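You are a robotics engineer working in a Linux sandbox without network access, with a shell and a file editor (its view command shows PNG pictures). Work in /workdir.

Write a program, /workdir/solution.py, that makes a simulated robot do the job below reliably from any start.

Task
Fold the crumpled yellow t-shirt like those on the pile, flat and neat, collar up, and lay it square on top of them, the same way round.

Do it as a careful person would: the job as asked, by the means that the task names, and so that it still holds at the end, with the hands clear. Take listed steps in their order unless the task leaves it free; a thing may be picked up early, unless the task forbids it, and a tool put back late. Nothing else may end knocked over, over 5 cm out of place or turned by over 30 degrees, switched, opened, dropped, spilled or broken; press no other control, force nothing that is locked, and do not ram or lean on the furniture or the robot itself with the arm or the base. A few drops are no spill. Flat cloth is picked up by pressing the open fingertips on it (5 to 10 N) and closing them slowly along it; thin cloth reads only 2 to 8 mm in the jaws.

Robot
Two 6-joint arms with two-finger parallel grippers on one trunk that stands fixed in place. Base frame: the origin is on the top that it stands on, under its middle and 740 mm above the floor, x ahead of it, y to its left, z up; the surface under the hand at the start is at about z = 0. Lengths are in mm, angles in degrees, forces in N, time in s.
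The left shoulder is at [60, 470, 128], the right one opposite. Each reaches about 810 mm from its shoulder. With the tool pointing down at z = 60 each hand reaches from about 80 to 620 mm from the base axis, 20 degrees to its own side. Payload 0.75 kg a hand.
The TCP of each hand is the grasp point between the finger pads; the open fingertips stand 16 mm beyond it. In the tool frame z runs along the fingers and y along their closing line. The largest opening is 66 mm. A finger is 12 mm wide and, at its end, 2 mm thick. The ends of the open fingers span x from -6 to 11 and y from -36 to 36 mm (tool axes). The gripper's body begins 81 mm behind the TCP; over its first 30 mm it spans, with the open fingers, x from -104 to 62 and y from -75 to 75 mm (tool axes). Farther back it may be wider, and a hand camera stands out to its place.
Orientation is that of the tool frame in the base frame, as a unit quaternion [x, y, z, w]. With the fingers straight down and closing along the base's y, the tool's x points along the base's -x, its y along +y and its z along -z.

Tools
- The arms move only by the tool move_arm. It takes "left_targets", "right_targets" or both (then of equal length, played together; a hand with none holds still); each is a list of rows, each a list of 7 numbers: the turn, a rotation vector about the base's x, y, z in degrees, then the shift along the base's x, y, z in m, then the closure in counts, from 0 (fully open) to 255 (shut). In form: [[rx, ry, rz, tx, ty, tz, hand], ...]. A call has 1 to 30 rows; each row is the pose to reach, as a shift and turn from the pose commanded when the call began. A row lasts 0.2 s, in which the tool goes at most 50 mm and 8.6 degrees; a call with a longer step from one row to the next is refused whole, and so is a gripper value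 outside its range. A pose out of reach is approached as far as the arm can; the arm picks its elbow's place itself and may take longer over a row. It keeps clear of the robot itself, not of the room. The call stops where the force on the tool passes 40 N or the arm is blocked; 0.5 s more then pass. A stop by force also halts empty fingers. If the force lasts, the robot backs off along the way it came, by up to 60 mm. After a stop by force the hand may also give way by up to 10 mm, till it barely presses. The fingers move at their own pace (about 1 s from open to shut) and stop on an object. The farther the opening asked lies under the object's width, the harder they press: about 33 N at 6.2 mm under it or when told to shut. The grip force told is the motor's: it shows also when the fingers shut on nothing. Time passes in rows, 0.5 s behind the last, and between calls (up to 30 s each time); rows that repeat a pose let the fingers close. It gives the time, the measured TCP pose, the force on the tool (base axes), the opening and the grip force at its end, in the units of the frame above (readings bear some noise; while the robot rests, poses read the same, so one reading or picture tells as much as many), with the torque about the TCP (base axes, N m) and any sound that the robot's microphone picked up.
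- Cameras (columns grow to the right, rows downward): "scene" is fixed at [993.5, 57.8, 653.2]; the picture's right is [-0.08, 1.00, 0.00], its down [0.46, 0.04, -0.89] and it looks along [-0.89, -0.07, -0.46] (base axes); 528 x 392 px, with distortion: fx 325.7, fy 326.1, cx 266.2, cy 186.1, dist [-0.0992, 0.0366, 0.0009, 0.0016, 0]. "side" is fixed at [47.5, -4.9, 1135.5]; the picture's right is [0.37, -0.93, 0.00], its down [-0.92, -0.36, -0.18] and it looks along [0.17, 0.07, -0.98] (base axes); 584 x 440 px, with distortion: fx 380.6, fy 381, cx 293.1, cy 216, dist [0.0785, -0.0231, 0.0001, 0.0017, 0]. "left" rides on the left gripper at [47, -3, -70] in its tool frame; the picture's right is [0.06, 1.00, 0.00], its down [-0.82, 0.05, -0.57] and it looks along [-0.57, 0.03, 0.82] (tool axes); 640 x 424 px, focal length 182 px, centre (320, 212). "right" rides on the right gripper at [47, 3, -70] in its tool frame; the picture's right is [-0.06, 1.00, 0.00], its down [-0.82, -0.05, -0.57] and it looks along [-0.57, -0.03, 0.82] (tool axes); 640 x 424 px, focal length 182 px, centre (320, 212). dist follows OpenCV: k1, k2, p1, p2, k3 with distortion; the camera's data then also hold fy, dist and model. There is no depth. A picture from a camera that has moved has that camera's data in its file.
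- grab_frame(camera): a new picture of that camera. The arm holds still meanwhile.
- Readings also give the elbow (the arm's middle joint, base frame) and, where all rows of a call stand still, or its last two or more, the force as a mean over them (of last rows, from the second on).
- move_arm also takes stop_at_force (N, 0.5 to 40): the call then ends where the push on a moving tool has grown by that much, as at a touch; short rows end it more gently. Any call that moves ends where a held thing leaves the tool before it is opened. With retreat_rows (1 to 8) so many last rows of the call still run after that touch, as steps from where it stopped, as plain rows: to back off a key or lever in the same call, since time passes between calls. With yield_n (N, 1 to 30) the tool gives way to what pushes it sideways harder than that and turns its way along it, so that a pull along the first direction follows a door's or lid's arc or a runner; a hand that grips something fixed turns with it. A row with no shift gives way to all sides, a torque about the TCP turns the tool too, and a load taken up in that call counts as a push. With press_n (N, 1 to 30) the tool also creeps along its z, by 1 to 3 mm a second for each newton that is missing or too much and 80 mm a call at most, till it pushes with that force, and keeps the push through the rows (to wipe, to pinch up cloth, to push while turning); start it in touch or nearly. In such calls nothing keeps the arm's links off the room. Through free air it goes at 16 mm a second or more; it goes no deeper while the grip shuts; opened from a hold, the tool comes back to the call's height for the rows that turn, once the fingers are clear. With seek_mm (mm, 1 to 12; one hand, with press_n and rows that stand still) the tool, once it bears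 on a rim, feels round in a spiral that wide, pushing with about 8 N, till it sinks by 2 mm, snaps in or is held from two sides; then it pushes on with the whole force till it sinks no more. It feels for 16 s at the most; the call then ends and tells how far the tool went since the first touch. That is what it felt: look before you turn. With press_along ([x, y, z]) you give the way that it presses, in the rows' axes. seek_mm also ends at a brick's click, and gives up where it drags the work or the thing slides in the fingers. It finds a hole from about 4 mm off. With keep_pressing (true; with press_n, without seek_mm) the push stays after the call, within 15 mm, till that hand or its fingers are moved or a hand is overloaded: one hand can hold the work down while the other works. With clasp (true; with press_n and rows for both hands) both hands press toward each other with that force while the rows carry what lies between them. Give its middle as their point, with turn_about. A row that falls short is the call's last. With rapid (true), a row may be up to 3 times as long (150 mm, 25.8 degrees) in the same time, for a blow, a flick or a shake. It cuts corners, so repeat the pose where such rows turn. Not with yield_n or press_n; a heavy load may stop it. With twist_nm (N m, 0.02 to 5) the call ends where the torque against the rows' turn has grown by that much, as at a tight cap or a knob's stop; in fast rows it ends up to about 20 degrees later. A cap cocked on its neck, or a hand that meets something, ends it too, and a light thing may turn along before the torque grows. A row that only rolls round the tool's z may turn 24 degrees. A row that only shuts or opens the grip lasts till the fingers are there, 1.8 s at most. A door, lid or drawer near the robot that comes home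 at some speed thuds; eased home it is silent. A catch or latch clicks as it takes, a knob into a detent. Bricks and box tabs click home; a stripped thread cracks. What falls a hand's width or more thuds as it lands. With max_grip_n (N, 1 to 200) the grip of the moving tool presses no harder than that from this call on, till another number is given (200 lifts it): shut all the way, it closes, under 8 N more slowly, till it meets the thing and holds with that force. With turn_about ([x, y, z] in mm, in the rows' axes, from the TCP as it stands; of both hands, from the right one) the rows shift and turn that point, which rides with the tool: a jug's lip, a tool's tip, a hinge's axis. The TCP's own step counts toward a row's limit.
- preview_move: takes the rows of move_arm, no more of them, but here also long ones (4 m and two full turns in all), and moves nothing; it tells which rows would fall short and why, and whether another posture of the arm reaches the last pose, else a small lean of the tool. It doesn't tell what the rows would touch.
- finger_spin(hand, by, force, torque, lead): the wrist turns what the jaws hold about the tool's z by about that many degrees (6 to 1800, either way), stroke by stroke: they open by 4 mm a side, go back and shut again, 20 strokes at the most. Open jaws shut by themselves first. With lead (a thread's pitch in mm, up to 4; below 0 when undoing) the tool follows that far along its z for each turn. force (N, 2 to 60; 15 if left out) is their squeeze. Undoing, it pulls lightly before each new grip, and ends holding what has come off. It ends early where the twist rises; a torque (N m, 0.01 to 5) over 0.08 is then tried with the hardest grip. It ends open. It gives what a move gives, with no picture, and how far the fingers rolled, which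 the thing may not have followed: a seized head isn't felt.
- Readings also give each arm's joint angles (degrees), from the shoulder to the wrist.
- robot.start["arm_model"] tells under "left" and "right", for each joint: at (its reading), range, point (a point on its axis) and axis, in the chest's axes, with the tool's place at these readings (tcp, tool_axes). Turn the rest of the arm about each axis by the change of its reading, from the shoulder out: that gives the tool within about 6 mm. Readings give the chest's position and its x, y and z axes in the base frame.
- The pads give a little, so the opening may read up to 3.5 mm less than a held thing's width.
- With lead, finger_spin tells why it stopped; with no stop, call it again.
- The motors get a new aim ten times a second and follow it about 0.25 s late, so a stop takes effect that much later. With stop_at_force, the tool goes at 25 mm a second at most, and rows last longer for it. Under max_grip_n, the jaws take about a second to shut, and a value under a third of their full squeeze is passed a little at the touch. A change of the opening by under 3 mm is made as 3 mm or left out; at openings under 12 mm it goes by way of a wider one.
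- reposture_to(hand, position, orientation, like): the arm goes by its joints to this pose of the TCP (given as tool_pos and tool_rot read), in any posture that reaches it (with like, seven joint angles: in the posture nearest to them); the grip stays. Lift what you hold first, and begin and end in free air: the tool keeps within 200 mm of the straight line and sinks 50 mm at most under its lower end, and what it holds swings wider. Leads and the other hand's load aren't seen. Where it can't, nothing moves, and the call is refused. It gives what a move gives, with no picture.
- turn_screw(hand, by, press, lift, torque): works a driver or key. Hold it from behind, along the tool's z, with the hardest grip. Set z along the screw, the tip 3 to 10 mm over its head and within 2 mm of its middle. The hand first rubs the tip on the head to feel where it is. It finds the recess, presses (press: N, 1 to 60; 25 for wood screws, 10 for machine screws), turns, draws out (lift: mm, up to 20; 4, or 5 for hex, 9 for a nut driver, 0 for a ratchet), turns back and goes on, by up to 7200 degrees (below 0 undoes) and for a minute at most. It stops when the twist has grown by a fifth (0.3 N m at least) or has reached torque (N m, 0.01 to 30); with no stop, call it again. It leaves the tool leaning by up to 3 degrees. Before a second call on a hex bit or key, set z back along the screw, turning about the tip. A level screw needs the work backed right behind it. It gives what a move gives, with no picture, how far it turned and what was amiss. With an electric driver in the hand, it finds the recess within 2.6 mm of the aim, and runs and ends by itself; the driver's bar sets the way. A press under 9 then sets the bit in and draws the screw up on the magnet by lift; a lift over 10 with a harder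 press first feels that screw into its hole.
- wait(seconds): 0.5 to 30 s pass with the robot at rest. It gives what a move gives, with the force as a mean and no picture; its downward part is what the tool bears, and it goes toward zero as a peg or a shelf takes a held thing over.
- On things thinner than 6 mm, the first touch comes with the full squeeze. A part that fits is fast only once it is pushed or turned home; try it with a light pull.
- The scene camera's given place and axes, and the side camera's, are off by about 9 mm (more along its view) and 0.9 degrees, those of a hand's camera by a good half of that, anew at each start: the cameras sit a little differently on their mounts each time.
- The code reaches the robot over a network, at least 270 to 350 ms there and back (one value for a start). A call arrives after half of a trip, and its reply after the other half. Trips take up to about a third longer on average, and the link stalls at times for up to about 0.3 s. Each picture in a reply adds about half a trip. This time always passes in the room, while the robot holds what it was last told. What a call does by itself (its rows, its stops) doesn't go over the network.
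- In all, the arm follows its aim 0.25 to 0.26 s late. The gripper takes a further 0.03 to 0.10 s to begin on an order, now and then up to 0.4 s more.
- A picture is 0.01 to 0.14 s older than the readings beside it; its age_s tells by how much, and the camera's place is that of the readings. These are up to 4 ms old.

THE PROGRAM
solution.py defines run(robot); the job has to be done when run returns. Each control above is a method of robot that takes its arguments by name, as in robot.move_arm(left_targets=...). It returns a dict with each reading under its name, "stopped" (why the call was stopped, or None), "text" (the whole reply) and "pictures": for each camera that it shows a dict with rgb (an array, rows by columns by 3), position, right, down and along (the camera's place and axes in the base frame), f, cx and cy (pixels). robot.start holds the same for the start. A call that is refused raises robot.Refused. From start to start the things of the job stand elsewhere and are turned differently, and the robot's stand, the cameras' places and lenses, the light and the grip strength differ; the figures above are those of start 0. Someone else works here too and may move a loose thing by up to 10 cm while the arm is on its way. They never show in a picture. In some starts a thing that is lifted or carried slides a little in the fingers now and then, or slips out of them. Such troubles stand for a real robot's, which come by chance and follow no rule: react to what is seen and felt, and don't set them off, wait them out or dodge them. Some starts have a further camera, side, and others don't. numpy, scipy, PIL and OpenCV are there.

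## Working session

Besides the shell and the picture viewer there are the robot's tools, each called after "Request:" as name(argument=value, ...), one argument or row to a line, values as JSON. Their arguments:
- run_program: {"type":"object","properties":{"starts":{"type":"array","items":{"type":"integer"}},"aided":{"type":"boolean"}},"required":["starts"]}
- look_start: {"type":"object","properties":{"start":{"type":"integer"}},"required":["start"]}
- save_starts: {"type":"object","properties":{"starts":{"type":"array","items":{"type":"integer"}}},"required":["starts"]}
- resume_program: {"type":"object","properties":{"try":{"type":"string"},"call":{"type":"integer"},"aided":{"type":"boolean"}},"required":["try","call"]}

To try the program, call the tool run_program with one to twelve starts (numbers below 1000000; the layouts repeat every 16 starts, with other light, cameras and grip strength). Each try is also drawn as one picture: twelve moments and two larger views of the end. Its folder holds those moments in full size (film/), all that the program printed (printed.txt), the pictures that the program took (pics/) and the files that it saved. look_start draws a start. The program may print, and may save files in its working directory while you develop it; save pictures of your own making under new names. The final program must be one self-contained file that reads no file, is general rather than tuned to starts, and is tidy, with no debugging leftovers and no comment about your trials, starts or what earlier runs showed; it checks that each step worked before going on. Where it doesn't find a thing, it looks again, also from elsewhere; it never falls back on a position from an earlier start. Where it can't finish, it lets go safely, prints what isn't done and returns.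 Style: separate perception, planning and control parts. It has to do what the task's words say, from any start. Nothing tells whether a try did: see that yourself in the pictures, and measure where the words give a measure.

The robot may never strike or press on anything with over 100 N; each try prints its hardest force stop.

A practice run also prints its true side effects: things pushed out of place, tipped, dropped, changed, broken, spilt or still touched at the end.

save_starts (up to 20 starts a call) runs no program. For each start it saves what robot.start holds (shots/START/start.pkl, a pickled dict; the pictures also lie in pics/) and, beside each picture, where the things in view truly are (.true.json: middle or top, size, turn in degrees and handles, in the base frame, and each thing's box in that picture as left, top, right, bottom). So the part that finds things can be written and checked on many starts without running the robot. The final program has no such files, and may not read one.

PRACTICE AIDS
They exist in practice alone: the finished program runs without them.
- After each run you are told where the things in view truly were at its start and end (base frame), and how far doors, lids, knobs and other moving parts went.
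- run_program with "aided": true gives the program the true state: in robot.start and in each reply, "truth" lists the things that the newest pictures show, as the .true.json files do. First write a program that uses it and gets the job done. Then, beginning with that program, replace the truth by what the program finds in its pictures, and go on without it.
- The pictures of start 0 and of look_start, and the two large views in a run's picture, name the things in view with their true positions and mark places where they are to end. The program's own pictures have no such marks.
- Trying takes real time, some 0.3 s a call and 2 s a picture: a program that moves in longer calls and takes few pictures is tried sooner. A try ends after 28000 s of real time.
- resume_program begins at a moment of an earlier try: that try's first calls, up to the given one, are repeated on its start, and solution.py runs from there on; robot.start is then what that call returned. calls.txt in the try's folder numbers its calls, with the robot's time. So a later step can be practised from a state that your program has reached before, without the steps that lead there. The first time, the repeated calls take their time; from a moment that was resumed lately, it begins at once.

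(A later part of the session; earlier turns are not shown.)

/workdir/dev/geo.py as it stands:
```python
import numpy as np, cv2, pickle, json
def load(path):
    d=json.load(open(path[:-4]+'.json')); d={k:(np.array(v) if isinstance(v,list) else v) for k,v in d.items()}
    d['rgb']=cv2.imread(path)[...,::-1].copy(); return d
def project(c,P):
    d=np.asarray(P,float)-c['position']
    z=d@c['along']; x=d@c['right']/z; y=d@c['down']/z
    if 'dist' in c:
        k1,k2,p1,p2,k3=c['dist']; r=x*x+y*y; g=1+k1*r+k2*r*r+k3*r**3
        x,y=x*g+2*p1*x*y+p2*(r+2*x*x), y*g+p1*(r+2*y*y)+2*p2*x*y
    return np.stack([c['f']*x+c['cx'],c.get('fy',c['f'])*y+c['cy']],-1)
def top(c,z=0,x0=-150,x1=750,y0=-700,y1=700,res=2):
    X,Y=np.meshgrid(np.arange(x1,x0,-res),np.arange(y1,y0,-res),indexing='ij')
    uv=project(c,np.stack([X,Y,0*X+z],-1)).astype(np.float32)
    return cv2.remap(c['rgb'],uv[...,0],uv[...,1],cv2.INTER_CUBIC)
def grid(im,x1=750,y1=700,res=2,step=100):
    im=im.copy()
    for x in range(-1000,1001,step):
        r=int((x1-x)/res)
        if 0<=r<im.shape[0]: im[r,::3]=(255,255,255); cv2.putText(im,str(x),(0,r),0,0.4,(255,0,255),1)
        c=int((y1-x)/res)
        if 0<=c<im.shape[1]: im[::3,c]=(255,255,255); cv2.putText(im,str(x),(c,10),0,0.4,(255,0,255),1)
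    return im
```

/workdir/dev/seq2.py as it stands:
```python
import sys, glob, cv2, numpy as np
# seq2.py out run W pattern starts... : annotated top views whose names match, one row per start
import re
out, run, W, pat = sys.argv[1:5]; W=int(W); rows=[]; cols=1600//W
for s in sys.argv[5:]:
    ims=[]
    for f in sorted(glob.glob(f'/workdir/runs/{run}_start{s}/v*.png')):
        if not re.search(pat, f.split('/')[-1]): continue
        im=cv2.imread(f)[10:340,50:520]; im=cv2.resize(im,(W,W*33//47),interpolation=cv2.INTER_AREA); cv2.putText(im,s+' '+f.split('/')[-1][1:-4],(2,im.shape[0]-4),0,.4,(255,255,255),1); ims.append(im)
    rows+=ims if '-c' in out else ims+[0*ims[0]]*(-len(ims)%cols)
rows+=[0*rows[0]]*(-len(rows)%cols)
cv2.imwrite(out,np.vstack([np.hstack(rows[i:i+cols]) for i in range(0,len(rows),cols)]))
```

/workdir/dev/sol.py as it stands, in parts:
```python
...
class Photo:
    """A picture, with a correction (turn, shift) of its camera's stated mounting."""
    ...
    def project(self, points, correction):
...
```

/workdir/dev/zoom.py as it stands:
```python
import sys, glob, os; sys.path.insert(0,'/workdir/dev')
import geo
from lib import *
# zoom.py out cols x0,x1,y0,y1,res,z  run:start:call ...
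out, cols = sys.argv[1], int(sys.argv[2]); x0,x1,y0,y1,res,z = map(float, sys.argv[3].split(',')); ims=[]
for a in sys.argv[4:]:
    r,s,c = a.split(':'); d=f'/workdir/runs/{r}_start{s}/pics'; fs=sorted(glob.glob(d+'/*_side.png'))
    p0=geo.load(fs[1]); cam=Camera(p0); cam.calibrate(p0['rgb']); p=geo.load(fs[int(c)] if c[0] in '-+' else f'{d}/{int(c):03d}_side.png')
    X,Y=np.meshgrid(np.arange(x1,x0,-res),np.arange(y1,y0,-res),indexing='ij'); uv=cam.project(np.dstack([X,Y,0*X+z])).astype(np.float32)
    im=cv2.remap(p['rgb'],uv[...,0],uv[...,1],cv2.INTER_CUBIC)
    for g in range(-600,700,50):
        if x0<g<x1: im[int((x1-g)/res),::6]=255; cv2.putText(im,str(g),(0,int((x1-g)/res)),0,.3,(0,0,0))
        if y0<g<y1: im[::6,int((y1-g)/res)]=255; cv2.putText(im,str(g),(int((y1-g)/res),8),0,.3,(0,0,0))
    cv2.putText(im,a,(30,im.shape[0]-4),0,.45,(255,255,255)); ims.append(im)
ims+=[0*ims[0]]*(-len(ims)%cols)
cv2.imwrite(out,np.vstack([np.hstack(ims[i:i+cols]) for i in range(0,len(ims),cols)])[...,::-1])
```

Request:
run_program(
  starts=[16,17,18,19,20,21,22,23,24,25,26,27],
  aided=true,
)

```text
start 16: the program ran to its end; ended at 155 s after 65 calls; force stops 0; side effects: none; picture: runs/014_start16/film.png
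truly, at the start (base frame, mm): yellow t-shirt middle [162.0, 74.0, 22.0], its own corners (two of the hem, then the upper outer ends) [[109.0, 58.0, 3.0], [167.0, 79.0, 2.0], [186.0, 8.0, 1.0], [135.0, 194.0, 2.0]], the middle of its top edge [213.0, 102.0, 2.0], 22% lying open; flat washing basket middle [485.0, -390.0, 38.0], turned 0.0 degrees; folded red t-shirt middle [135.0, -251.0, 52.0], turned -90.0 degrees; folded white t-shirt middle [143.0, -245.0, 31.0], turned -89.0 degrees; orange middle [575.0, -170.0, 35.0], turned -90.0 degrees; folded teal t-shirt middle [135.0, -253.0, 10.0], turned -91.0 degrees; mug middle [565.0, 590.0, 48.0], turned 110.0 degrees
truly, at the end (base frame, mm): yellow t-shirt middle [133.0, -256.0, 77.0], its own corners (two of the hem, then the upper outer ends) [[230.0, -213.0, 65.0], [240.0, -306.0, 69.0], [172.0, -243.0, 68.0], [191.0, -220.0, 74.0]], the middle of its top edge [245.0, -266.0, 65.0], 27% lying open; flat washing basket middle [485.0, -390.0, 38.0], turned 0.0 degrees; mug middle [565.0, 590.0, 48.0], turned 110.0 degrees; folded red t-shirt middle [135.0, -252.0, 52.0], turned -90.0 degrees; folded white t-shirt middle [143.0, -245.0, 31.0], turned -89.0 degrees; folded teal t-shirt middle [135.0, -253.0, 10.0], turned -91.0 degrees
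The shirt lies folded on the pile.

start 17: the program ran to its end; ended at 144 s after 54 calls; force stops 0; side effects: none; picture: runs/014_start17/film.png
truly, at the start (base frame, mm): yellow t-shirt middle [198.0, 61.0, 22.0], its own corners (two of the hem, then the upper outer ends) [[147.0, 39.0, 3.0], [203.0, 66.0, 2.0], [229.0, -2.0, 1.0], [158.0, 177.0, 2.0]], the middle of its top edge [245.0, 94.0, 2.0], 22% lying open; folded red t-shirt middle [135.0, -251.0, 52.0], turned -90.0 degrees; folded white t-shirt middle [143.0, -245.0, 31.0], turned -89.0 degrees; folded teal t-shirt middle [135.0, -253.0, 10.0], turned -91.0 degrees; orange middle [575.0, -170.0, 35.0], turned -90.0 degrees
truly, at the end (base frame, mm): yellow t-shirt middle [335.0, 119.0, 20.0], its own corners (two of the hem, then the upper outer ends) [[397.0, -24.0, 3.0], [322.0, -116.0, 15.0], [375.0, 130.0, 1.0], [298.0, 253.0, 19.0]], the middle of its top edge [272.0, 261.0, 10.0], 33% lying open; flat washing basket middle [485.0, -390.0, 38.0], turned 0.0 degrees; mug middle [565.0, 590.0, 48.0], turned 110.0 degrees; folded red t-shirt middle [136.0, -256.0, 52.0], turned -89.0 degrees; folded white t-shirt middle [143.0, -245.0, 31.0], turned -89.0 degrees; folded teal t-shirt middle [135.0, -253.0, 10.0], turned -91.0 degrees
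Not done: the shirt is not folded and stacked; out of time

start 18: the program ran to its end; ended at 147 s after 67 calls; force stops 0; side effects: none; picture: runs/014_start18/film.png
truly, at the start (base frame, mm): yellow t-shirt middle [161.0, 77.0, 22.0], its own corners (two of the hem, then the upper outer ends) [[105.0, 74.0, 3.0], [167.0, 81.0, 2.0], [168.0, 7.0, 1.0], [162.0, 200.0, 2.0]], the middle of its top edge [216.0, 93.0, 2.0], 22% lying open; flat washing basket middle [485.0, -390.0, 38.0], turned 0.0 degrees; folded red t-shirt middle [135.0, -251.0, 52.0], turned -90.0 degrees; folded white t-shirt middle [143.0, -245.0, 31.0], turned -89.0 degrees; orange middle [575.0, -170.0, 35.0], turned -90.0 degrees; folded teal t-shirt middle [135.0, -253.0, 10.0], turned -91.0 degrees
truly, at the end (base frame, mm): yellow t-shirt middle [118.0, -257.0, 79.0], its own corners (two of the hem, then the upper outer ends) [[224.0, -184.0, 66.0], [228.0, -290.0, 72.0], [153.0, -210.0, 70.0], [151.0, -250.0, 82.0]], the middle of its top edge [231.0, -284.0, 92.0], 25% lying open; flat washing basket middle [485.0, -390.0, 38.0], turned 0.0 degrees; mug middle [565.0, 590.0, 48.0], turned 110.0 degrees; folded red t-shirt middle [135.0, -251.0, 52.0], turned -90.0 degrees; folded white t-shirt middle [143.0, -245.0, 31.0], turned -89.0 degrees; folded teal t-shirt middle [135.0, -253.0, 10.0], turned -91.0 degrees
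Not done: the collar is not in the middle

start 19: the program ran to its end; ended at 158 s after 65 calls; force stops 0; side effects: none; picture: runs/014_start19/film.png
truly, at the start (base frame, mm): yellow t-shirt middle [145.0, 144.0, 22.0], its own corners (two of the hem, then the upper outer ends) [[89.0, 143.0, 3.0], [151.0, 148.0, 2.0], [150.0, 74.0, 1.0], [150.0, 267.0, 2.0]], the middle of its top edge [201.0, 158.0, 2.0], 22% lying open; flat washing basket middle [485.0, -390.0, 38.0], turned 0.0 degrees; folded red t-shirt middle [135.0, -251.0, 52.0], turned -90.0 degrees; folded white t-shirt middle [143.0, -245.0, 31.0], turned -89.0 degrees; orange middle [575.0, -170.0, 35.0], turned -90.0 degrees; folded teal t-shirt middle [135.0, -253.0, 10.0], turned -91.0 degrees; mug middle [565.0, 590.0, 48.0], turned 110.0 degrees
truly, at the end (base frame, mm): yellow t-shirt middle [128.0, -271.0, 78.0], its own corners (two of the hem, then the upper outer ends) [[219.0, -279.0, 81.0], [235.0, -302.0, 73.0], [174.0, -199.0, 63.0], [169.0, -281.0, 78.0]], the middle of its top edge [237.0, -281.0, 78.0], 23% lying open; flat washing basket middle [485.0, -390.0, 38.0], turned 0.0 degrees; mug middle [565.0, 590.0, 48.0], turned 110.0 degrees; folded red t-shirt middle [135.0, -251.0, 52.0], turned -90.0 degrees; folded white t-shirt middle [143.0, -245.0, 31.0], turned -89.0 degrees; folded teal t-shirt middle [135.0, -253.0, 10.0], turned -91.0 degrees
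Not done: the shirt's edges are off the pile's

start 20: the program ran to its end; ended at 155 s after 67 calls; force stops 0; side effects: none; picture: runs/014_start20/film.png
truly, at the start (base frame, mm): yellow t-shirt middle [217.0, 75.0, 22.0], its own corners (two of the hem, then the upper outer ends) [[162.0, 74.0, 3.0], [224.0, 79.0, 2.0], [223.0, 5.0, 1.0], [224.0, 198.0, 2.0]], the middle of its top edge [274.0, 89.0, 2.0], 22% lying open; flat washing basket middle [485.0, -390.0, 38.0], turned 0.0 degrees; folded red t-shirt middle [135.0, -251.0, 52.0], turned -90.0 degrees; folded white t-shirt middle [143.0, -245.0, 31.0], turned -89.0 degrees; orange middle [575.0, -170.0, 35.0], turned -90.0 degrees; folded teal t-shirt middle [135.0, -253.0, 10.0], turned -91.0 degrees
truly, at the end (base frame, mm): yellow t-shirt middle [139.0, -267.0, 78.0], its own corners (two of the hem, then the upper outer ends) [[252.0, -200.0, 69.0], [238.0, -304.0, 74.0], [196.0, -214.0, 72.0], [191.0, -304.0, 93.0]], the middle of its top edge [248.0, -309.0, 74.0], 25% lying open; flat washing basket middle [485.0, -390.0, 38.0], turned 0.0 degrees; mug middle [565.0, 590.0, 48.0], turned 110.0 degrees; folded red t-shirt middle [135.0, -251.0, 52.0], turned -90.0 degrees; folded white t-shirt middle [143.0, -245.0, 31.0], turned -89.0 degrees; folded teal t-shirt middle [135.0, -253.0, 10.0], turned -91.0 degrees
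Not done: the shirt's edges are off the pile's; the collar is not in the middle

start 21: the program ran to its end; ended at 146 s after 65 calls; force stops 0; side effects: none; picture: runs/014_start21/film.png
truly, at the start (base frame, mm): yellow t-shirt middle [184.0, 84.0, 22.0], its own corners (two of the hem, then the upper outer ends) [[137.0, 54.0, 3.0], [187.0, 90.0, 2.0], [225.0, 27.0, 1.0], [125.0, 192.0, 2.0]], the middle of its top edge [225.0, 125.0, 2.0], 22% lying open; flat washing basket middle [485.0, -390.0, 38.0], turned 0.0 degrees; folded red t-shirt middle [135.0, -251.0, 52.0], turned -90.0 degrees; folded white t-shirt middle [143.0, -245.0, 31.0], turned -89.0 degrees; orange middle [575.0, -170.0, 35.0], turned -90.0 degrees; folded teal t-shirt middle [135.0, -253.0, 10.0], turned -91.0 degrees
truly, at the end (base frame, mm): yellow t-shirt middle [118.0, -259.0, 78.0], its own corners (two of the hem, then the upper outer ends) [[198.0, -233.0, 65.0], [194.0, -258.0, 66.0], [190.0, -210.0, 71.0], [156.0, -313.0, 78.0]], the middle of its top edge [241.0, -262.0, 64.0], 26% lying open; flat washing basket middle [485.0, -390.0, 38.0], turned 0.0 degrees; mug middle [565.0, 590.0, 48.0], turned 110.0 degrees; folded red t-shirt middle [135.0, -251.0, 52.0], turned -90.0 degrees; folded white t-shirt middle [143.0, -245.0, 31.0], turned -89.0 degrees; folded teal t-shirt middle [135.0, -253.0, 10.0], turned -91.0 degrees
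The shirt lies folded on the pile.

start 22: the program ran to its end; ended at 135 s after 61 calls; force stops 0; side effects: none; picture: runs/014_start22/film.png
truly, at the start (base frame, mm): yellow t-shirt middle [166.0, 82.0, 22.0], its own corners (two of the hem, then the upper outer ends) [[111.0, 82.0, 3.0], [172.0, 86.0, 2.0], [171.0, 12.0, 1.0], [174.0, 205.0, 2.0]], the middle of its top edge [223.0, 95.0, 2.0], 22% lying open; flat washing basket middle [485.0, -390.0, 38.0], turned 0.0 degrees; folded red t-shirt middle [135.0, -251.0, 52.0], turned -90.0 degrees; folded white t-shirt middle [143.0, -245.0, 31.0], turned -89.0 degrees; orange middle [575.0, -170.0, 35.0], turned -90.0 degrees; mug middle [565.0, 590.0, 48.0], turned 110.0 degrees; folded teal t-shirt middle [135.0, -253.0, 10.0], turned -91.0 degrees
truly, at the end (base frame, mm): yellow t-shirt middle [122.0, -264.0, 76.0], its own corners (two of the hem, then the upper outer ends) [[242.0, -271.0, 77.0], [242.0, -301.0, 78.0], [140.0, -195.0, 70.0], [144.0, -302.0, 77.0]], the middle of its top edge [222.0, -282.0, 82.0], 24% lying open; flat washing basket middle [485.0, -390.0, 38.0], turned 0.0 degrees; mug middle [565.0, 590.0, 48.0], turned 110.0 degrees; folded red t-shirt middle [135.0, -252.0, 52.0], turned -90.0 degrees; folded white t-shirt middle [143.0, -245.0, 31.0], turned -89.0 degrees; folded teal t-shirt middle [135.0, -253.0, 10.0], turned -91.0 degrees
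Not done: the shirt is not folded and stacked; the collar does not show at the shirt's far end

start 23: the program ran to its end; ended at 160 s after 67 calls; force stops 0; side effects: none; picture: runs/014_start23/film.png
truly, at the start (base frame, mm): yellow t-shirt middle [106.0, 149.0, 22.0], its own corners (two of the hem, then the upper outer ends) [[52.0, 139.0, 3.0], [112.0, 153.0, 2.0], [123.0, 81.0, 1.0], [92.0, 271.0, 2.0]], the middle of its top edge [159.0, 171.0, 2.0], 22% lying open; flat washing basket middle [485.0, -390.0, 38.0], turned 0.0 degrees; mug middle [565.0, 590.0, 48.0], turned 110.0 degrees; folded red t-shirt middle [135.0, -251.0, 52.0], turned -90.0 degrees; folded white t-shirt middle [143.0, -245.0, 31.0], turned -89.0 degrees; orange middle [575.0, -170.0, 35.0], turned -90.0 degrees; folded teal t-shirt middle [135.0, -253.0, 10.0], turned -91.0 degrees
truly, at the end (base frame, mm): yellow t-shirt middle [122.0, -262.0, 79.0], its own corners (two of the hem, then the upper outer ends) [[207.0, -250.0, 80.0], [227.0, -292.0, 64.0], [164.0, -215.0, 71.0], [176.0, -285.0, 76.0]], the middle of its top edge [233.0, -283.0, 64.0], 23% lying open; flat washing basket middle [485.0, -390.0, 38.0], turned 0.0 degrees; mug middle [565.0, 590.0, 48.0], turned 110.0 degrees; folded red t-shirt middle [135.0, -251.0, 52.0], turned -90.0 degrees; folded white t-shirt middle [143.0, -245.0, 31.0], turned -89.0 degrees; folded teal t-shirt middle [135.0, -253.0, 10.0], turned -91.0 degrees
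Not done: the shirt's edges are off the pile's

start 24: the program ran to its end; ended at 184 s after 77 calls; force stops 0; side effects: none; picture: runs/014_start24/film.png
truly, at the start (base frame, mm): yellow t-shirt middle [178.0, 84.0, 22.0], its own corners (two of the hem, then the upper outer ends) [[140.0, 44.0, 3.0], [180.0, 91.0, 2.0], [232.0, 39.0, 1.0], [95.0, 175.0, 2.0]], the middle of its top edge [208.0, 134.0, 2.0], 22% lying open; flat washing basket middle [485.0, -390.0, 38.0], turned 0.0 degrees; folded red t-shirt middle [135.0, -251.0, 52.0], turned -90.0 degrees; folded white t-shirt middle [143.0, -245.0, 31.0], turned -89.0 degrees; orange middle [575.0, -170.0, 35.0], turned -90.0 degrees; folded teal t-shirt middle [135.0, -253.0, 10.0], turned -91.0 degrees; mug middle [565.0, 590.0, 48.0], turned 110.0 degrees
truly, at the end (base frame, mm): yellow t-shirt middle [134.0, -255.0, 79.0], its own corners (two of the hem, then the upper outer ends) [[248.0, -221.0, 75.0], [229.0, -294.0, 64.0], [169.0, -187.0, 76.0], [174.0, -256.0, 75.0]], the middle of its top edge [249.0, -257.0, 70.0], 25% lying open; flat washing basket middle [485.0, -390.0, 38.0], turned 0.0 degrees; mug middle [565.0, 590.0, 48.0], turned 110.0 degrees; folded red t-shirt middle [135.0, -251.0, 52.0], turned -90.0 degrees; folded white t-shirt middle [143.0, -245.0, 31.0], turned -89.0 degrees; folded teal t-shirt middle [135.0, -253.0, 10.0], turned -91.0 degrees
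The shirt lies folded on the pile.

start 25: the program ran to its end; ended at 146 s after 65 calls; force stops 0; side effects: none; picture: runs/014_start25/film.png
truly, at the start (base frame, mm): yellow t-shirt middle [158.0, 151.0, 22.0], its own corners (two of the hem, then the upper outer ends) [[105.0, 134.0, 3.0], [163.0, 156.0, 2.0], [182.0, 85.0, 1.0], [130.0, 270.0, 2.0]], the middle of its top edge [208.0, 179.0, 2.0], 22% lying open; flat washing basket middle [485.0, -390.0, 38.0], turned 0.0 degrees; mug middle [565.0, 590.0, 48.0], turned 110.0 degrees; folded red t-shirt middle [135.0, -251.0, 52.0], turned -90.0 degrees; folded white t-shirt middle [143.0, -245.0, 31.0], turned -89.0 degrees; orange middle [575.0, -170.0, 35.0], turned -90.0 degrees; folded teal t-shirt middle [135.0, -253.0, 10.0], turned -91.0 degrees
truly, at the end (base frame, mm): yellow t-shirt middle [137.0, -260.0, 77.0], its own corners (two of the hem, then the upper outer ends) [[259.0, -200.0, 76.0], [228.0, -301.0, 80.0], [177.0, -215.0, 75.0], [236.0, -260.0, 69.0]], the middle of its top edge [238.0, -294.0, 74.0], 27% lying open; flat washing basket middle [485.0, -390.0, 38.0], turned 0.0 degrees; mug middle [565.0, 590.0, 48.0], turned 110.0 degrees; folded red t-shirt middle [135.0, -251.0, 52.0], turned -90.0 degrees; folded white t-shirt middle [143.0, -245.0, 31.0], turned -89.0 degrees; folded teal t-shirt middle [135.0, -253.0, 10.0], turned -91.0 degrees
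Not done: the shirt is not square; the collar is not in the middle

start 26: the program ran to its end; ended at 143 s after 65 calls; force stops 0; side effects: none; picture: runs/014_start26/film.png
truly, at the start (base frame, mm): yellow t-shirt middle [180.0, 98.0, 22.0], its own corners (two of the hem, then the upper outer ends) [[125.0, 89.0, 3.0], [185.0, 102.0, 2.0], [195.0, 29.0, 1.0], [169.0, 220.0, 2.0]], the middle of its top edge [234.0, 119.0, 2.0], 22% lying open; flat washing basket middle [485.0, -390.0, 38.0], turned 0.0 degrees; mug middle [565.0, 590.0, 48.0], turned 110.0 degrees; folded red t-shirt middle [135.0, -251.0, 52.0], turned -90.0 degrees; folded white t-shirt middle [143.0, -245.0, 31.0], turned -89.0 degrees; orange middle [575.0, -170.0, 35.0], turned -90.0 degrees; folded teal t-shirt middle [135.0, -253.0, 10.0], turned -91.0 degrees
truly, at the end (base frame, mm): yellow t-shirt middle [132.0, -265.0, 75.0], its own corners (two of the hem, then the upper outer ends) [[225.0, -226.0, 68.0], [232.0, -305.0, 67.0], [206.0, -219.0, 72.0], [184.0, -302.0, 76.0]], the middle of its top edge [239.0, -297.0, 67.0], 27% lying open; flat washing basket middle [485.0, -390.0, 38.0], turned 0.0 degrees; mug middle [565.0, 590.0, 48.0], turned 110.0 degrees; folded red t-shirt middle [135.0, -251.0, 52.0], turned -90.0 degrees; folded white t-shirt middle [143.0, -245.0, 31.0], turned -89.0 degrees; folded teal t-shirt middle [135.0, -253.0, 10.0], turned -91.0 degrees
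Not done: the shirt's edges are off the pile's; the shirt lies askew

start 27: the program ran to its end; ended at 150 s after 65 calls; force stops 0; side effects: none; picture: runs/014_start27/film.png
truly, at the start (base frame, mm): yellow t-shirt middle [204.0, 130.0, 22.0], its own corners (two of the hem, then the upper outer ends) [[151.0, 112.0, 3.0], [208.0, 135.0, 2.0], [229.0, 64.0, 1.0], [173.0, 249.0, 2.0]], the middle of its top edge [253.0, 159.0, 2.0], 22% lying open; folded red t-shirt middle [135.0, -251.0, 52.0], turned -90.0 degrees; folded white t-shirt middle [143.0, -245.0, 31.0], turned -89.0 degrees; mug middle [565.0, 590.0, 48.0], turned 110.0 degrees; folded teal t-shirt middle [135.0, -253.0, 10.0], turned -91.0 degrees; orange middle [575.0, -170.0, 35.0], turned -90.0 degrees
truly, at the end (base frame, mm): yellow t-shirt middle [122.0, -260.0, 78.0], its own corners (two of the hem, then the upper outer ends) [[196.0, -252.0, 73.0], [202.0, -279.0, 65.0], [182.0, -213.0, 72.0], [188.0, -302.0, 78.0]], the middle of its top edge [239.0, -259.0, 64.0], 26% lying open; flat washing basket middle [485.0, -390.0, 38.0], turned 0.0 degrees; mug middle [565.0, 590.0, 48.0], turned 110.0 degrees; folded red t-shirt middle [135.0, -251.0, 52.0], turned -90.0 degrees; folded white t-shirt middle [143.0, -245.0, 31.0], turned -89.0 degrees; folded teal t-shirt middle [135.0, -253.0, 10.0], turned -91.0 degrees
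The shirt lies folded on the pile.
```

```bash
cd /workdir; for s in 16 18 19 20 21 22 23 24 25 26 27; do echo == $s $(grep VARIANT runs/014_start$s/log.txt) $(grep -c open_out runs/014_start$s/log.txt) top $(grep ' pic ' runs/014_start$s/log.txt | tail -2 | awk '{print $NF}' | xargs); grep -E 'FLAT|STRIP|HUNG|LAID|RESULT|FINISH' runs/014_start$s/log.txt | sed 's/array//g; s/  */ /g; s/\.//g' | cut -c1-130; grep '(33' runs/014_start$s/log.txt | sed 's/.*dev//; s/  */ /g' | xargs; done; grep -v '^  #' runs/014_start17/log.txt | cut -c1-60 | tail -22
```

```text
== 16 VARIANT high 0 roll 0 taper 0 1 top 99.0 99.0
FLAT [96 26] 12 W [-154 147] [-159 143] neck [ 0 434] u [-225 -3] [183 436]
STRIP [103 -3] 15 [-77 81] [-77 77] [-78 75] [-77 75] [-74 81] neck [ 4 436] []
HUNG (([ 279, -205, 256, -89, 1, -59]), ([ -2, 1, -13])) (([ 281, -295, 256, 91, -1, 28]), ([ 5, 1, -1]))
LAID (([ 51, -211, 100, -89, -9, -44]), ([ 4, 3, -9])) (([ 51, -302, 85, 91, 4, 23]), ([ 1, -1, 5]))
RESULT [-5 7] 2 [191 224] 088 neck [-10 113] rise 24 []
0 lean [ 11. -43.] held 6.7 at [298. 95. 9.] 0 lean [-7. 27.] held 7.7 at [320. 5. 2.]
== 18 VARIANT high 0 roll 1 taper 0 1 top 115.0 115.0
FLAT [97 29] 12 W [-147 144] [-156 148] neck [ 0 428] u [-221 -7] [191 427]
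STRIP [102 24] 12 [-86 94] [-83 82] [-77 77] [-72 70] [-69 76] neck [ 12 437] ["the strip's sides are not straight"]
HUNG (([ 279, -206, 248, -89, 1, -59]), ([-4, 1, -9])) (([ 281, -296, 248, 91, -1, 30]), ([3, 1, 2]))
LAID (([ 50, -211, 89, -89, -9, -54]), ([ 6, 1, -1])) (([ 51, -299, 76, 91, -1, 20]), ([ 1, -2, 6]))
RESULT [-5 -8] -2 [188 225] 086 neck [ 36 107] rise 21 ['the collar is not in the middle']
0 lean [ 10. -47.] held 5.6 at [303. 112. 8.] 0 lean [-5. 23.] held 6.0 at [321. 23. 4.]
== 19 VARIANT high 0 roll 1 taper 1 1 top 106.0 106.0
FLAT [94 29] 14 W [-154 150] [-158 155] neck [ -2 434] u [-210 -5] [183 435]
STRIP [103 7] 18 [-70 72] [-70 70] [-70 70] [-70 69] [-72 73] neck [ -6 437] ['the strip is not as wide as it should be']
HUNG (([ 280, -210, 258, -89, 1, -60]), ([ -3, 1, -12])) (([ 281, -289, 258, 91, -1, 42]), ([ 2, 1, -2]))
LAID (([ 52, -216, 102, -89, -9, -50]), ([ 3, 2, -4])) (([ 52, -291, 86, 91, 9, 27]), ([ 0, -1, 4]))
RESULT [-18 4] -7 [167 212] 091 neck [ 0 108] rise 29 ["the shirt's edges are off the pile's"]
0 lean [ 9. -42.] held 7.0 at [293. 115. 6.] 0 lean [-11. 34.] held 9.2 at [319. 40. 6.]
== 20 VARIANT high 1 roll 0 taper 0 1 top 102.0 103.0
FLAT [93 37] 9 W [-149 139] [-156 135] neck [ 2 432] u [-196 -6] [187 434]
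STRIP [103 33] 10 [-85 85] [-80 80] [-77 76] [-73 74] [-71 73] neck [ -8 434] []
HUNG (([ 283, -208, 239, -89, 6, -57]), ([ -4, 2, -13])) (([ 284, -292, 239, 91, -0, 24]), ([ 5, 1, -2]))
LAID (([ 56, -212, 83, -89, -9, -52]), ([ 3, 0, -2])) (([ 55, -294, 66, 91, -0, 24]), ([ 1, -1, 6]))
RESULT [-13 6] -6 [190 223] 086 neck [-38 115] rise 24 ["the shirt's edges are off the pile's", 'the collar is not in the middle']
0 lean [ 4. -51.] held 16.6 at [301. 112. 6.] 0 lean [-4. 24.] held 17.5 at [318. 22. 1.]
== 21 VARIANT high 1 roll 0 taper 1 1 top 103.0 103.0
FLAT [90 22] 15 W [-151 146] [-158 155] neck [ 0 432] u [-219 -5] [190 433]
STRIP [100 8] 15 [-76 80] [-74 77] [-77 71] [-74 75] [-74 76] neck [ 2 434] []
HUNG (([ 279, -207, 255, -89, 1, -59]), ([ -1, 3, -14])) (([ 281, -292, 255, 91, -1, 32]), ([4, 3, 1]))
LAID (([ 50, -214, 99, -89, -9, -49]), ([ 4, 2, -11])) (([ 50, -298, 83, 91, -1, 22]), ([ 2, -0, 6]))
RESULT [-9 -6] -4 [165 229] 092 neck [ 4 117] rise 30 []
0 lean [ 11. -43.] held 6.8 at [296. 102. 9.] 0 lean [-8. 31.] held 6.2 at [313. 17. 3.]
== 22 VARIANT high 1 roll 1 taper 0 1 top 28.0 102.0
FLAT [96 28] 12 W [-157 154] [-163 156] neck [ 0 437] u [-233 -2] [195 438]
STRIP [111 4] 17 [-73 76] [-73 74] [-75 71] [-69 73] [-72 73] neck [-12 436] ["the strip's sides are not straight"]
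HUNG (([ 279, -213, 244, -89, 1, -60]), ([ -0, 2, -11])) (([ 281, -294, 244, 91, -1, 38]), ([ 4, -2, 0]))
LAID (([ 51, -218, 88, -89, -9, -50]), ([ 3, 0, -1])) (([ 49, -298, 70, 91, -1, 23]), ([ 2, -0, 6]))
0 lean [ 13. -42.] held 6.4 at [306. 101. 7.] 0 lean [-9. 31.] held 7.6 at [325. 22. 1.]
== 23 VARIANT high 1 roll 1 taper 1 1 top 107.0 107.0
FLAT [93 21] 14 W [-145 150] [-151 147] neck [ 0 432] u [-211 -3] [183 434]
STRIP [103 4] 14 [-70 71] [-71 73] [-71 69] [-72 74] [-72 80] neck [ 4 432] []
HUNG (([ 282, -216, 245, -89, 6, -60]), ([ 1, 1, -11])) (([ 283, -289, 245, 91, -1, 42]), ([3, 0, 0]))
LAID (([ 52, -217, 89, -89, -9, -50]), ([ 5, -0, -3])) (([ 56, -292, 74, 91, 9, 27]), ([-1, 0, 5]))
RESULT [-14 -6] -1 [172 221] 085 neck [-14 112] rise 29 ["the shirt's edges are off the pile's"]
0 lean [ 11. -43.] held 15.9 at [297. 88. 8.] 0 lean [-9. 35.] held 6.3 at [312. 16. 3.]
== 24 VARIANT high 0 roll 0 taper 1 3 top 107.0 107.0
FLAT [96 28] 11 W [-150 146] [-159 149] neck [ 0 429] u [-205 -8] [199 430]
STRIP [103 7] 14 [-71 75] [-72 74] [-76 71] [-76 82] [-76 74] neck [ -8 438] ["the strip's sides are not straight"]
HUNG (([ 279, -210, 253, -89, 6, -58]), ([ -5, -0, -12])) (([ 281, -290, 253, 91, -1, 28]), ([1, 3, 2]))
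LAID (([ 52, -216, 97, -89, -9, -53]), ([ 5, 3, -2])) (([ 54, -295, 81, 91, -1, 23]), ([-1, -2, 6]))
RESULT [-6 9] -3 [171 219] 091 neck [ 0 111] rise 33 []
0 lean [ 7. -47.] held 5.3 at [301. 99. 6.] 0 lean [-7. 32.] held 7.3 at [322. 20. 10.]
== 25 VARIANT high 0 roll 1 taper 0 1 top 103.0 103.0
FLAT [91 28] 15 W [-151 152] [-157 154] neck [ 0 431] u [-207 -6] [187 431]
STRIP [107 6] 18 [-83 84] [-81 81] [-79 79] [-79 76] [-76 81] neck [ -2 430] []
HUNG (([ 280, -202, 246, -89, 6, -55]), ([-2, 0, -9])) (([ 282, -297, 246, 91, -1, 34]), ([4, 2, 1]))
LAID (([ 53, -208, 88, -89, -9, -50]), ([ 3, 2, -1])) (([ 54, -302, 74, 91, -1, 19]), ([-1, -0, 5]))
RESULT [-10 5] -1 [196 236] 084 neck [-28 110] rise 27 ['the shirt is not square', 'the collar is not in the middle']
0 lean [ 8. -42.] held 5.6 at [287. 117. 7.] 0 lean [-9. 27.] held 6.7 at [317. 21. -3.]
== 26 VARIANT high 1 roll 0 taper 0 1 top 97.0 97.0
FLAT [94 27] 16 W [-157 154] [-158 160] neck [ 0 435] u [-210 -7] [185 436]
STRIP [106 12] 18 [-79 79] [-79 81] [-78 76] [-75 83] [-75 75] neck [-10 432] []
HUNG (([ 279, -204, 251, -89, 11, -54]), ([ -5, 0, -10])) (([ 282, -294, 251, 91, -1, 28]), ([ 3, 1, -1]))
LAID (([ 51, -210, 95, -89, -9, -44]), ([ 3, 2, -6])) (([ 52, -301, 80, 91, 4, 23]), ([1, 0, 6]))
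RESULT [-15 1] -9 [195 224] 087 neck [-18 114] rise 24 ["the shirt's edges are off the pile's", 'the shirt lies askew']
0 lean [ 9. -42.] held 8.0 at [289. 121. 5.] 0 lean [-14. 27.] held 6.8 at [318. 33. 5.]
== 27 VARIANT high 1 roll 1 taper 1 1 top 99.0 101.0
FLAT [98 20] 10 W [-147 149] [-157 159] neck [ 0 424] u [-229 -2] [195 427]
STRIP [99 -2] 11 [-74 77] [-73 73] [-72 71] [-73 77] [-73 75] neck [ -4 431] []
HUNG (([ 279, -213, 248, -89, 6, -59]), ([-4, 2, -8])) (([ 281, -290, 248, 91, -1, 34]), ([1, 0, 7]))
LAID (([ 51, -220, 92, -89, -9, -54]), ([ 5, 0, -1])) (([ 53, -295, 71, 91, -6, 24]), ([-0, -2, 13]))
RESULT [-11 -6] -1 [190 234] 087 neck [ 2 120] rise 20 []
0 lean [ 4. -47.] held 8.1 at [292. 76. 9.] 0 lean [-6. 32.] held 7.0 at [308. -2. 11.]
    try: r = f(*a, **k)
             ~^^^^^^^^^
  File "/workdir/dev/spy.py", line 10, in g
    try: r = f(*a, **k)
             ~^^^^^^^^^
  File "/workdir/dev/sol.py", line 964, in fold_and_stack
    shirt, frame = self.spread()
                   ~~~~~~~~~~~^^
  File "/workdir/dev/sol.py", line 995, in spread
    self.drape_by_hem(hem or self.open_out(shirt), drape)
    ~~~~~~~~~~~~~~~~~^^^^^^^^^^^^^^^^^^^^^^^^^^^^^^^^^^^^
  File "/workdir/dev/sol.py", line 1069, in drape_by_hem
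    self.drape(drape, self.hands.span() - 10, {hand: self.ha
    ~~~~~~~~~~^^^^^^^^^^^^^^^^^^^^^^^^^^^^^^^^^^^^^^^^^^^^^^
  File "/workdir/dev/spy.py", line 31, in g
    def g(*a, **k): do(*a, **k); return f(*a, **k)
                    ~~^^^^^^^^^
  File "/workdir/dev/spy.py", line 35, in check
    if R[0].t > seconds: raise RuntimeError('out of time')
                         ^^^^^^^^^^^^^^^^^^^^^^^^^^^^^^^^^
RuntimeError: out of time
```

```bash
cd /workdir && rm -f view/*.png; A=""; for s in 16 18 19 20 21 23 24 25 26 27; do A="$A 014:$s:-2 014:$s:-1"; done; python3 dev/zoom.py view/a.png 6 -30,290,-400,-100,1.15,85 $A 014:22:-1
```

```text
(no output)
```

View /workdir/view/a.png

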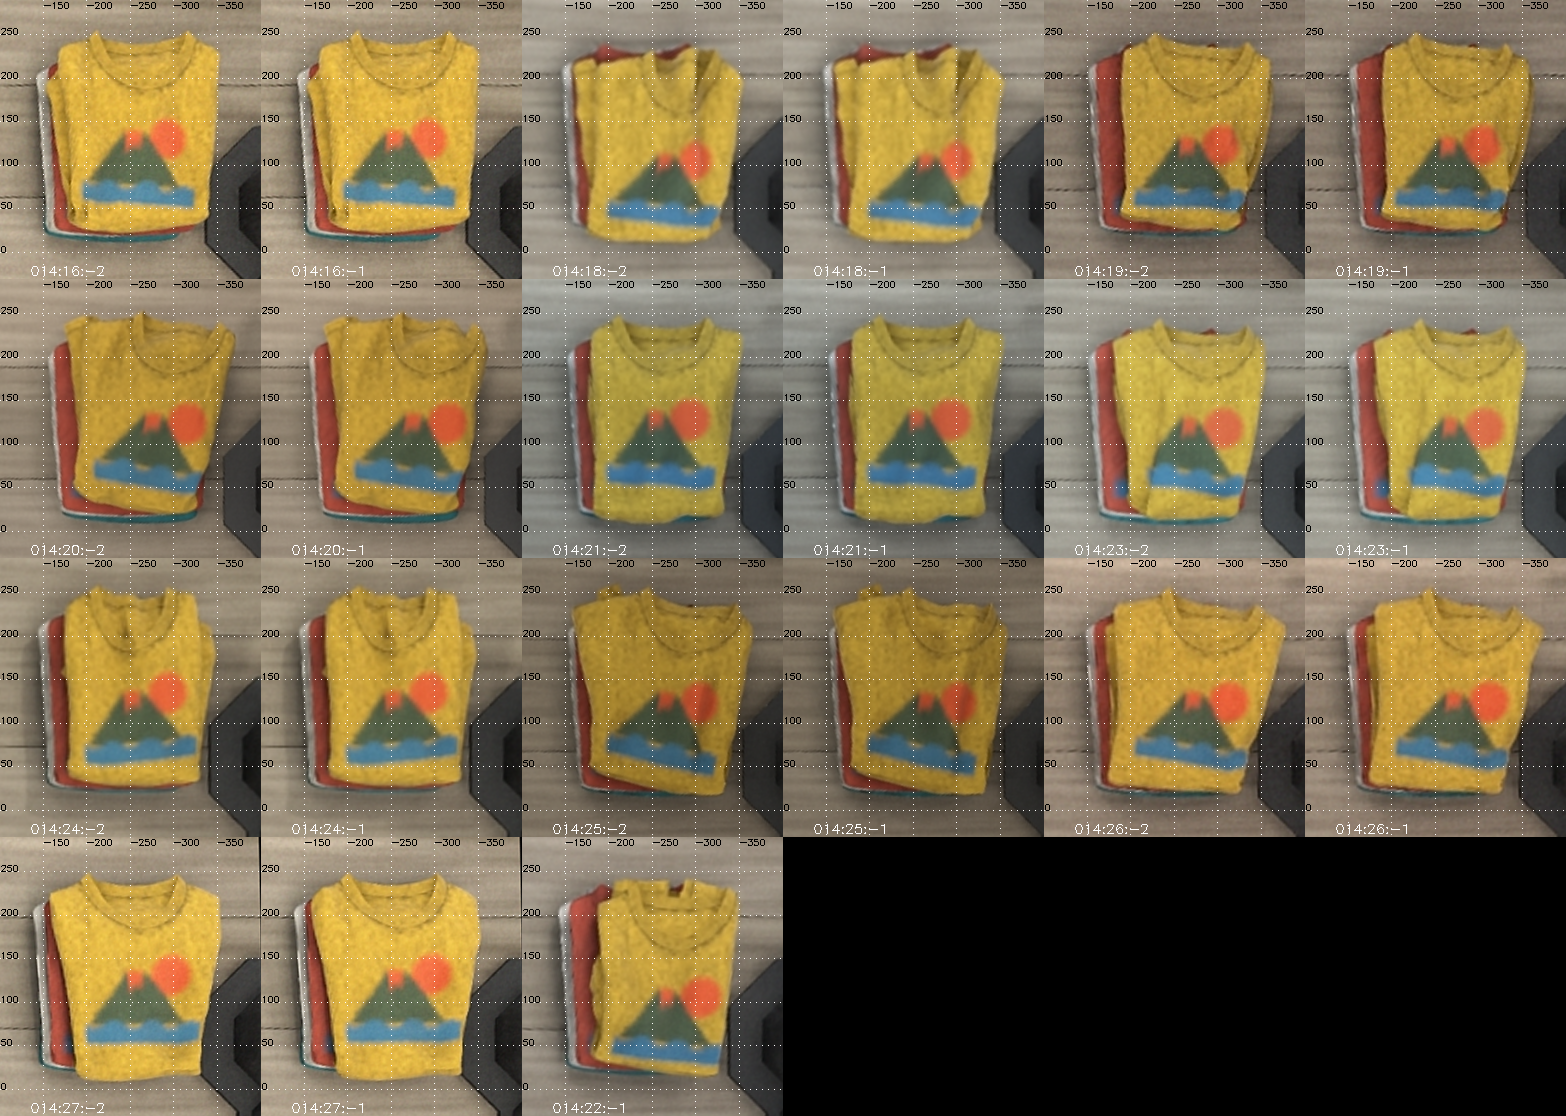

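```bash
cd /workdir && rm -f view/*.png; cat > dev/prof.py <<'E'
import sys, glob, cv2, numpy as np, json
run=sys.argv[1]; ims=[]; N=int(sys.argv[2])
for s in sys.argv[3:]:
    d=f'/workdir/runs/{run}_start{s}/pics'; sc=sorted(glob.glob(d+'/*_scene.png'))[1:]
    j=json.load(open(sc[0][:-4]+'.json'))
    # hanging cloth rectified on the plane x=280
    sys.path.insert(0,'/workdir/dev'); import geo, sol
    p=sol.Photo(geo.load(sc[0])); Z,Y=np.meshgrid(np.arange(320,20,-1.),np.arange(-385,-120,1.),indexing='ij'); uv=p.project(np.dstack([0*Y+285,Y,Z]),np.zeros(6)).astype(np.float32)
    im=cv2.remap(p.data['rgb'],uv[...,0],uv[...,1],cv2.INTER_CUBIC)[...,::-1].copy(); im[::6,35::50]=255; cv2.putText(im,s,(2,15),0,.6,(0,0,255),2); ims.append(im)
ims+=[0*ims[0]]*(-len(ims)%6)
cv2.imwrite('/workdir/view/a.png',np.vstack([np.hstack(ims[i:i+6]) for i in range(0,len(ims),6)]))
E
python3 dev/prof.py 014 1 16 18 19 20 21 22 23 24 25 26 27; python3 dev/seq2.py view/b-c.png 014 266 'take|open' 17 24
```

```text
(no output)
```

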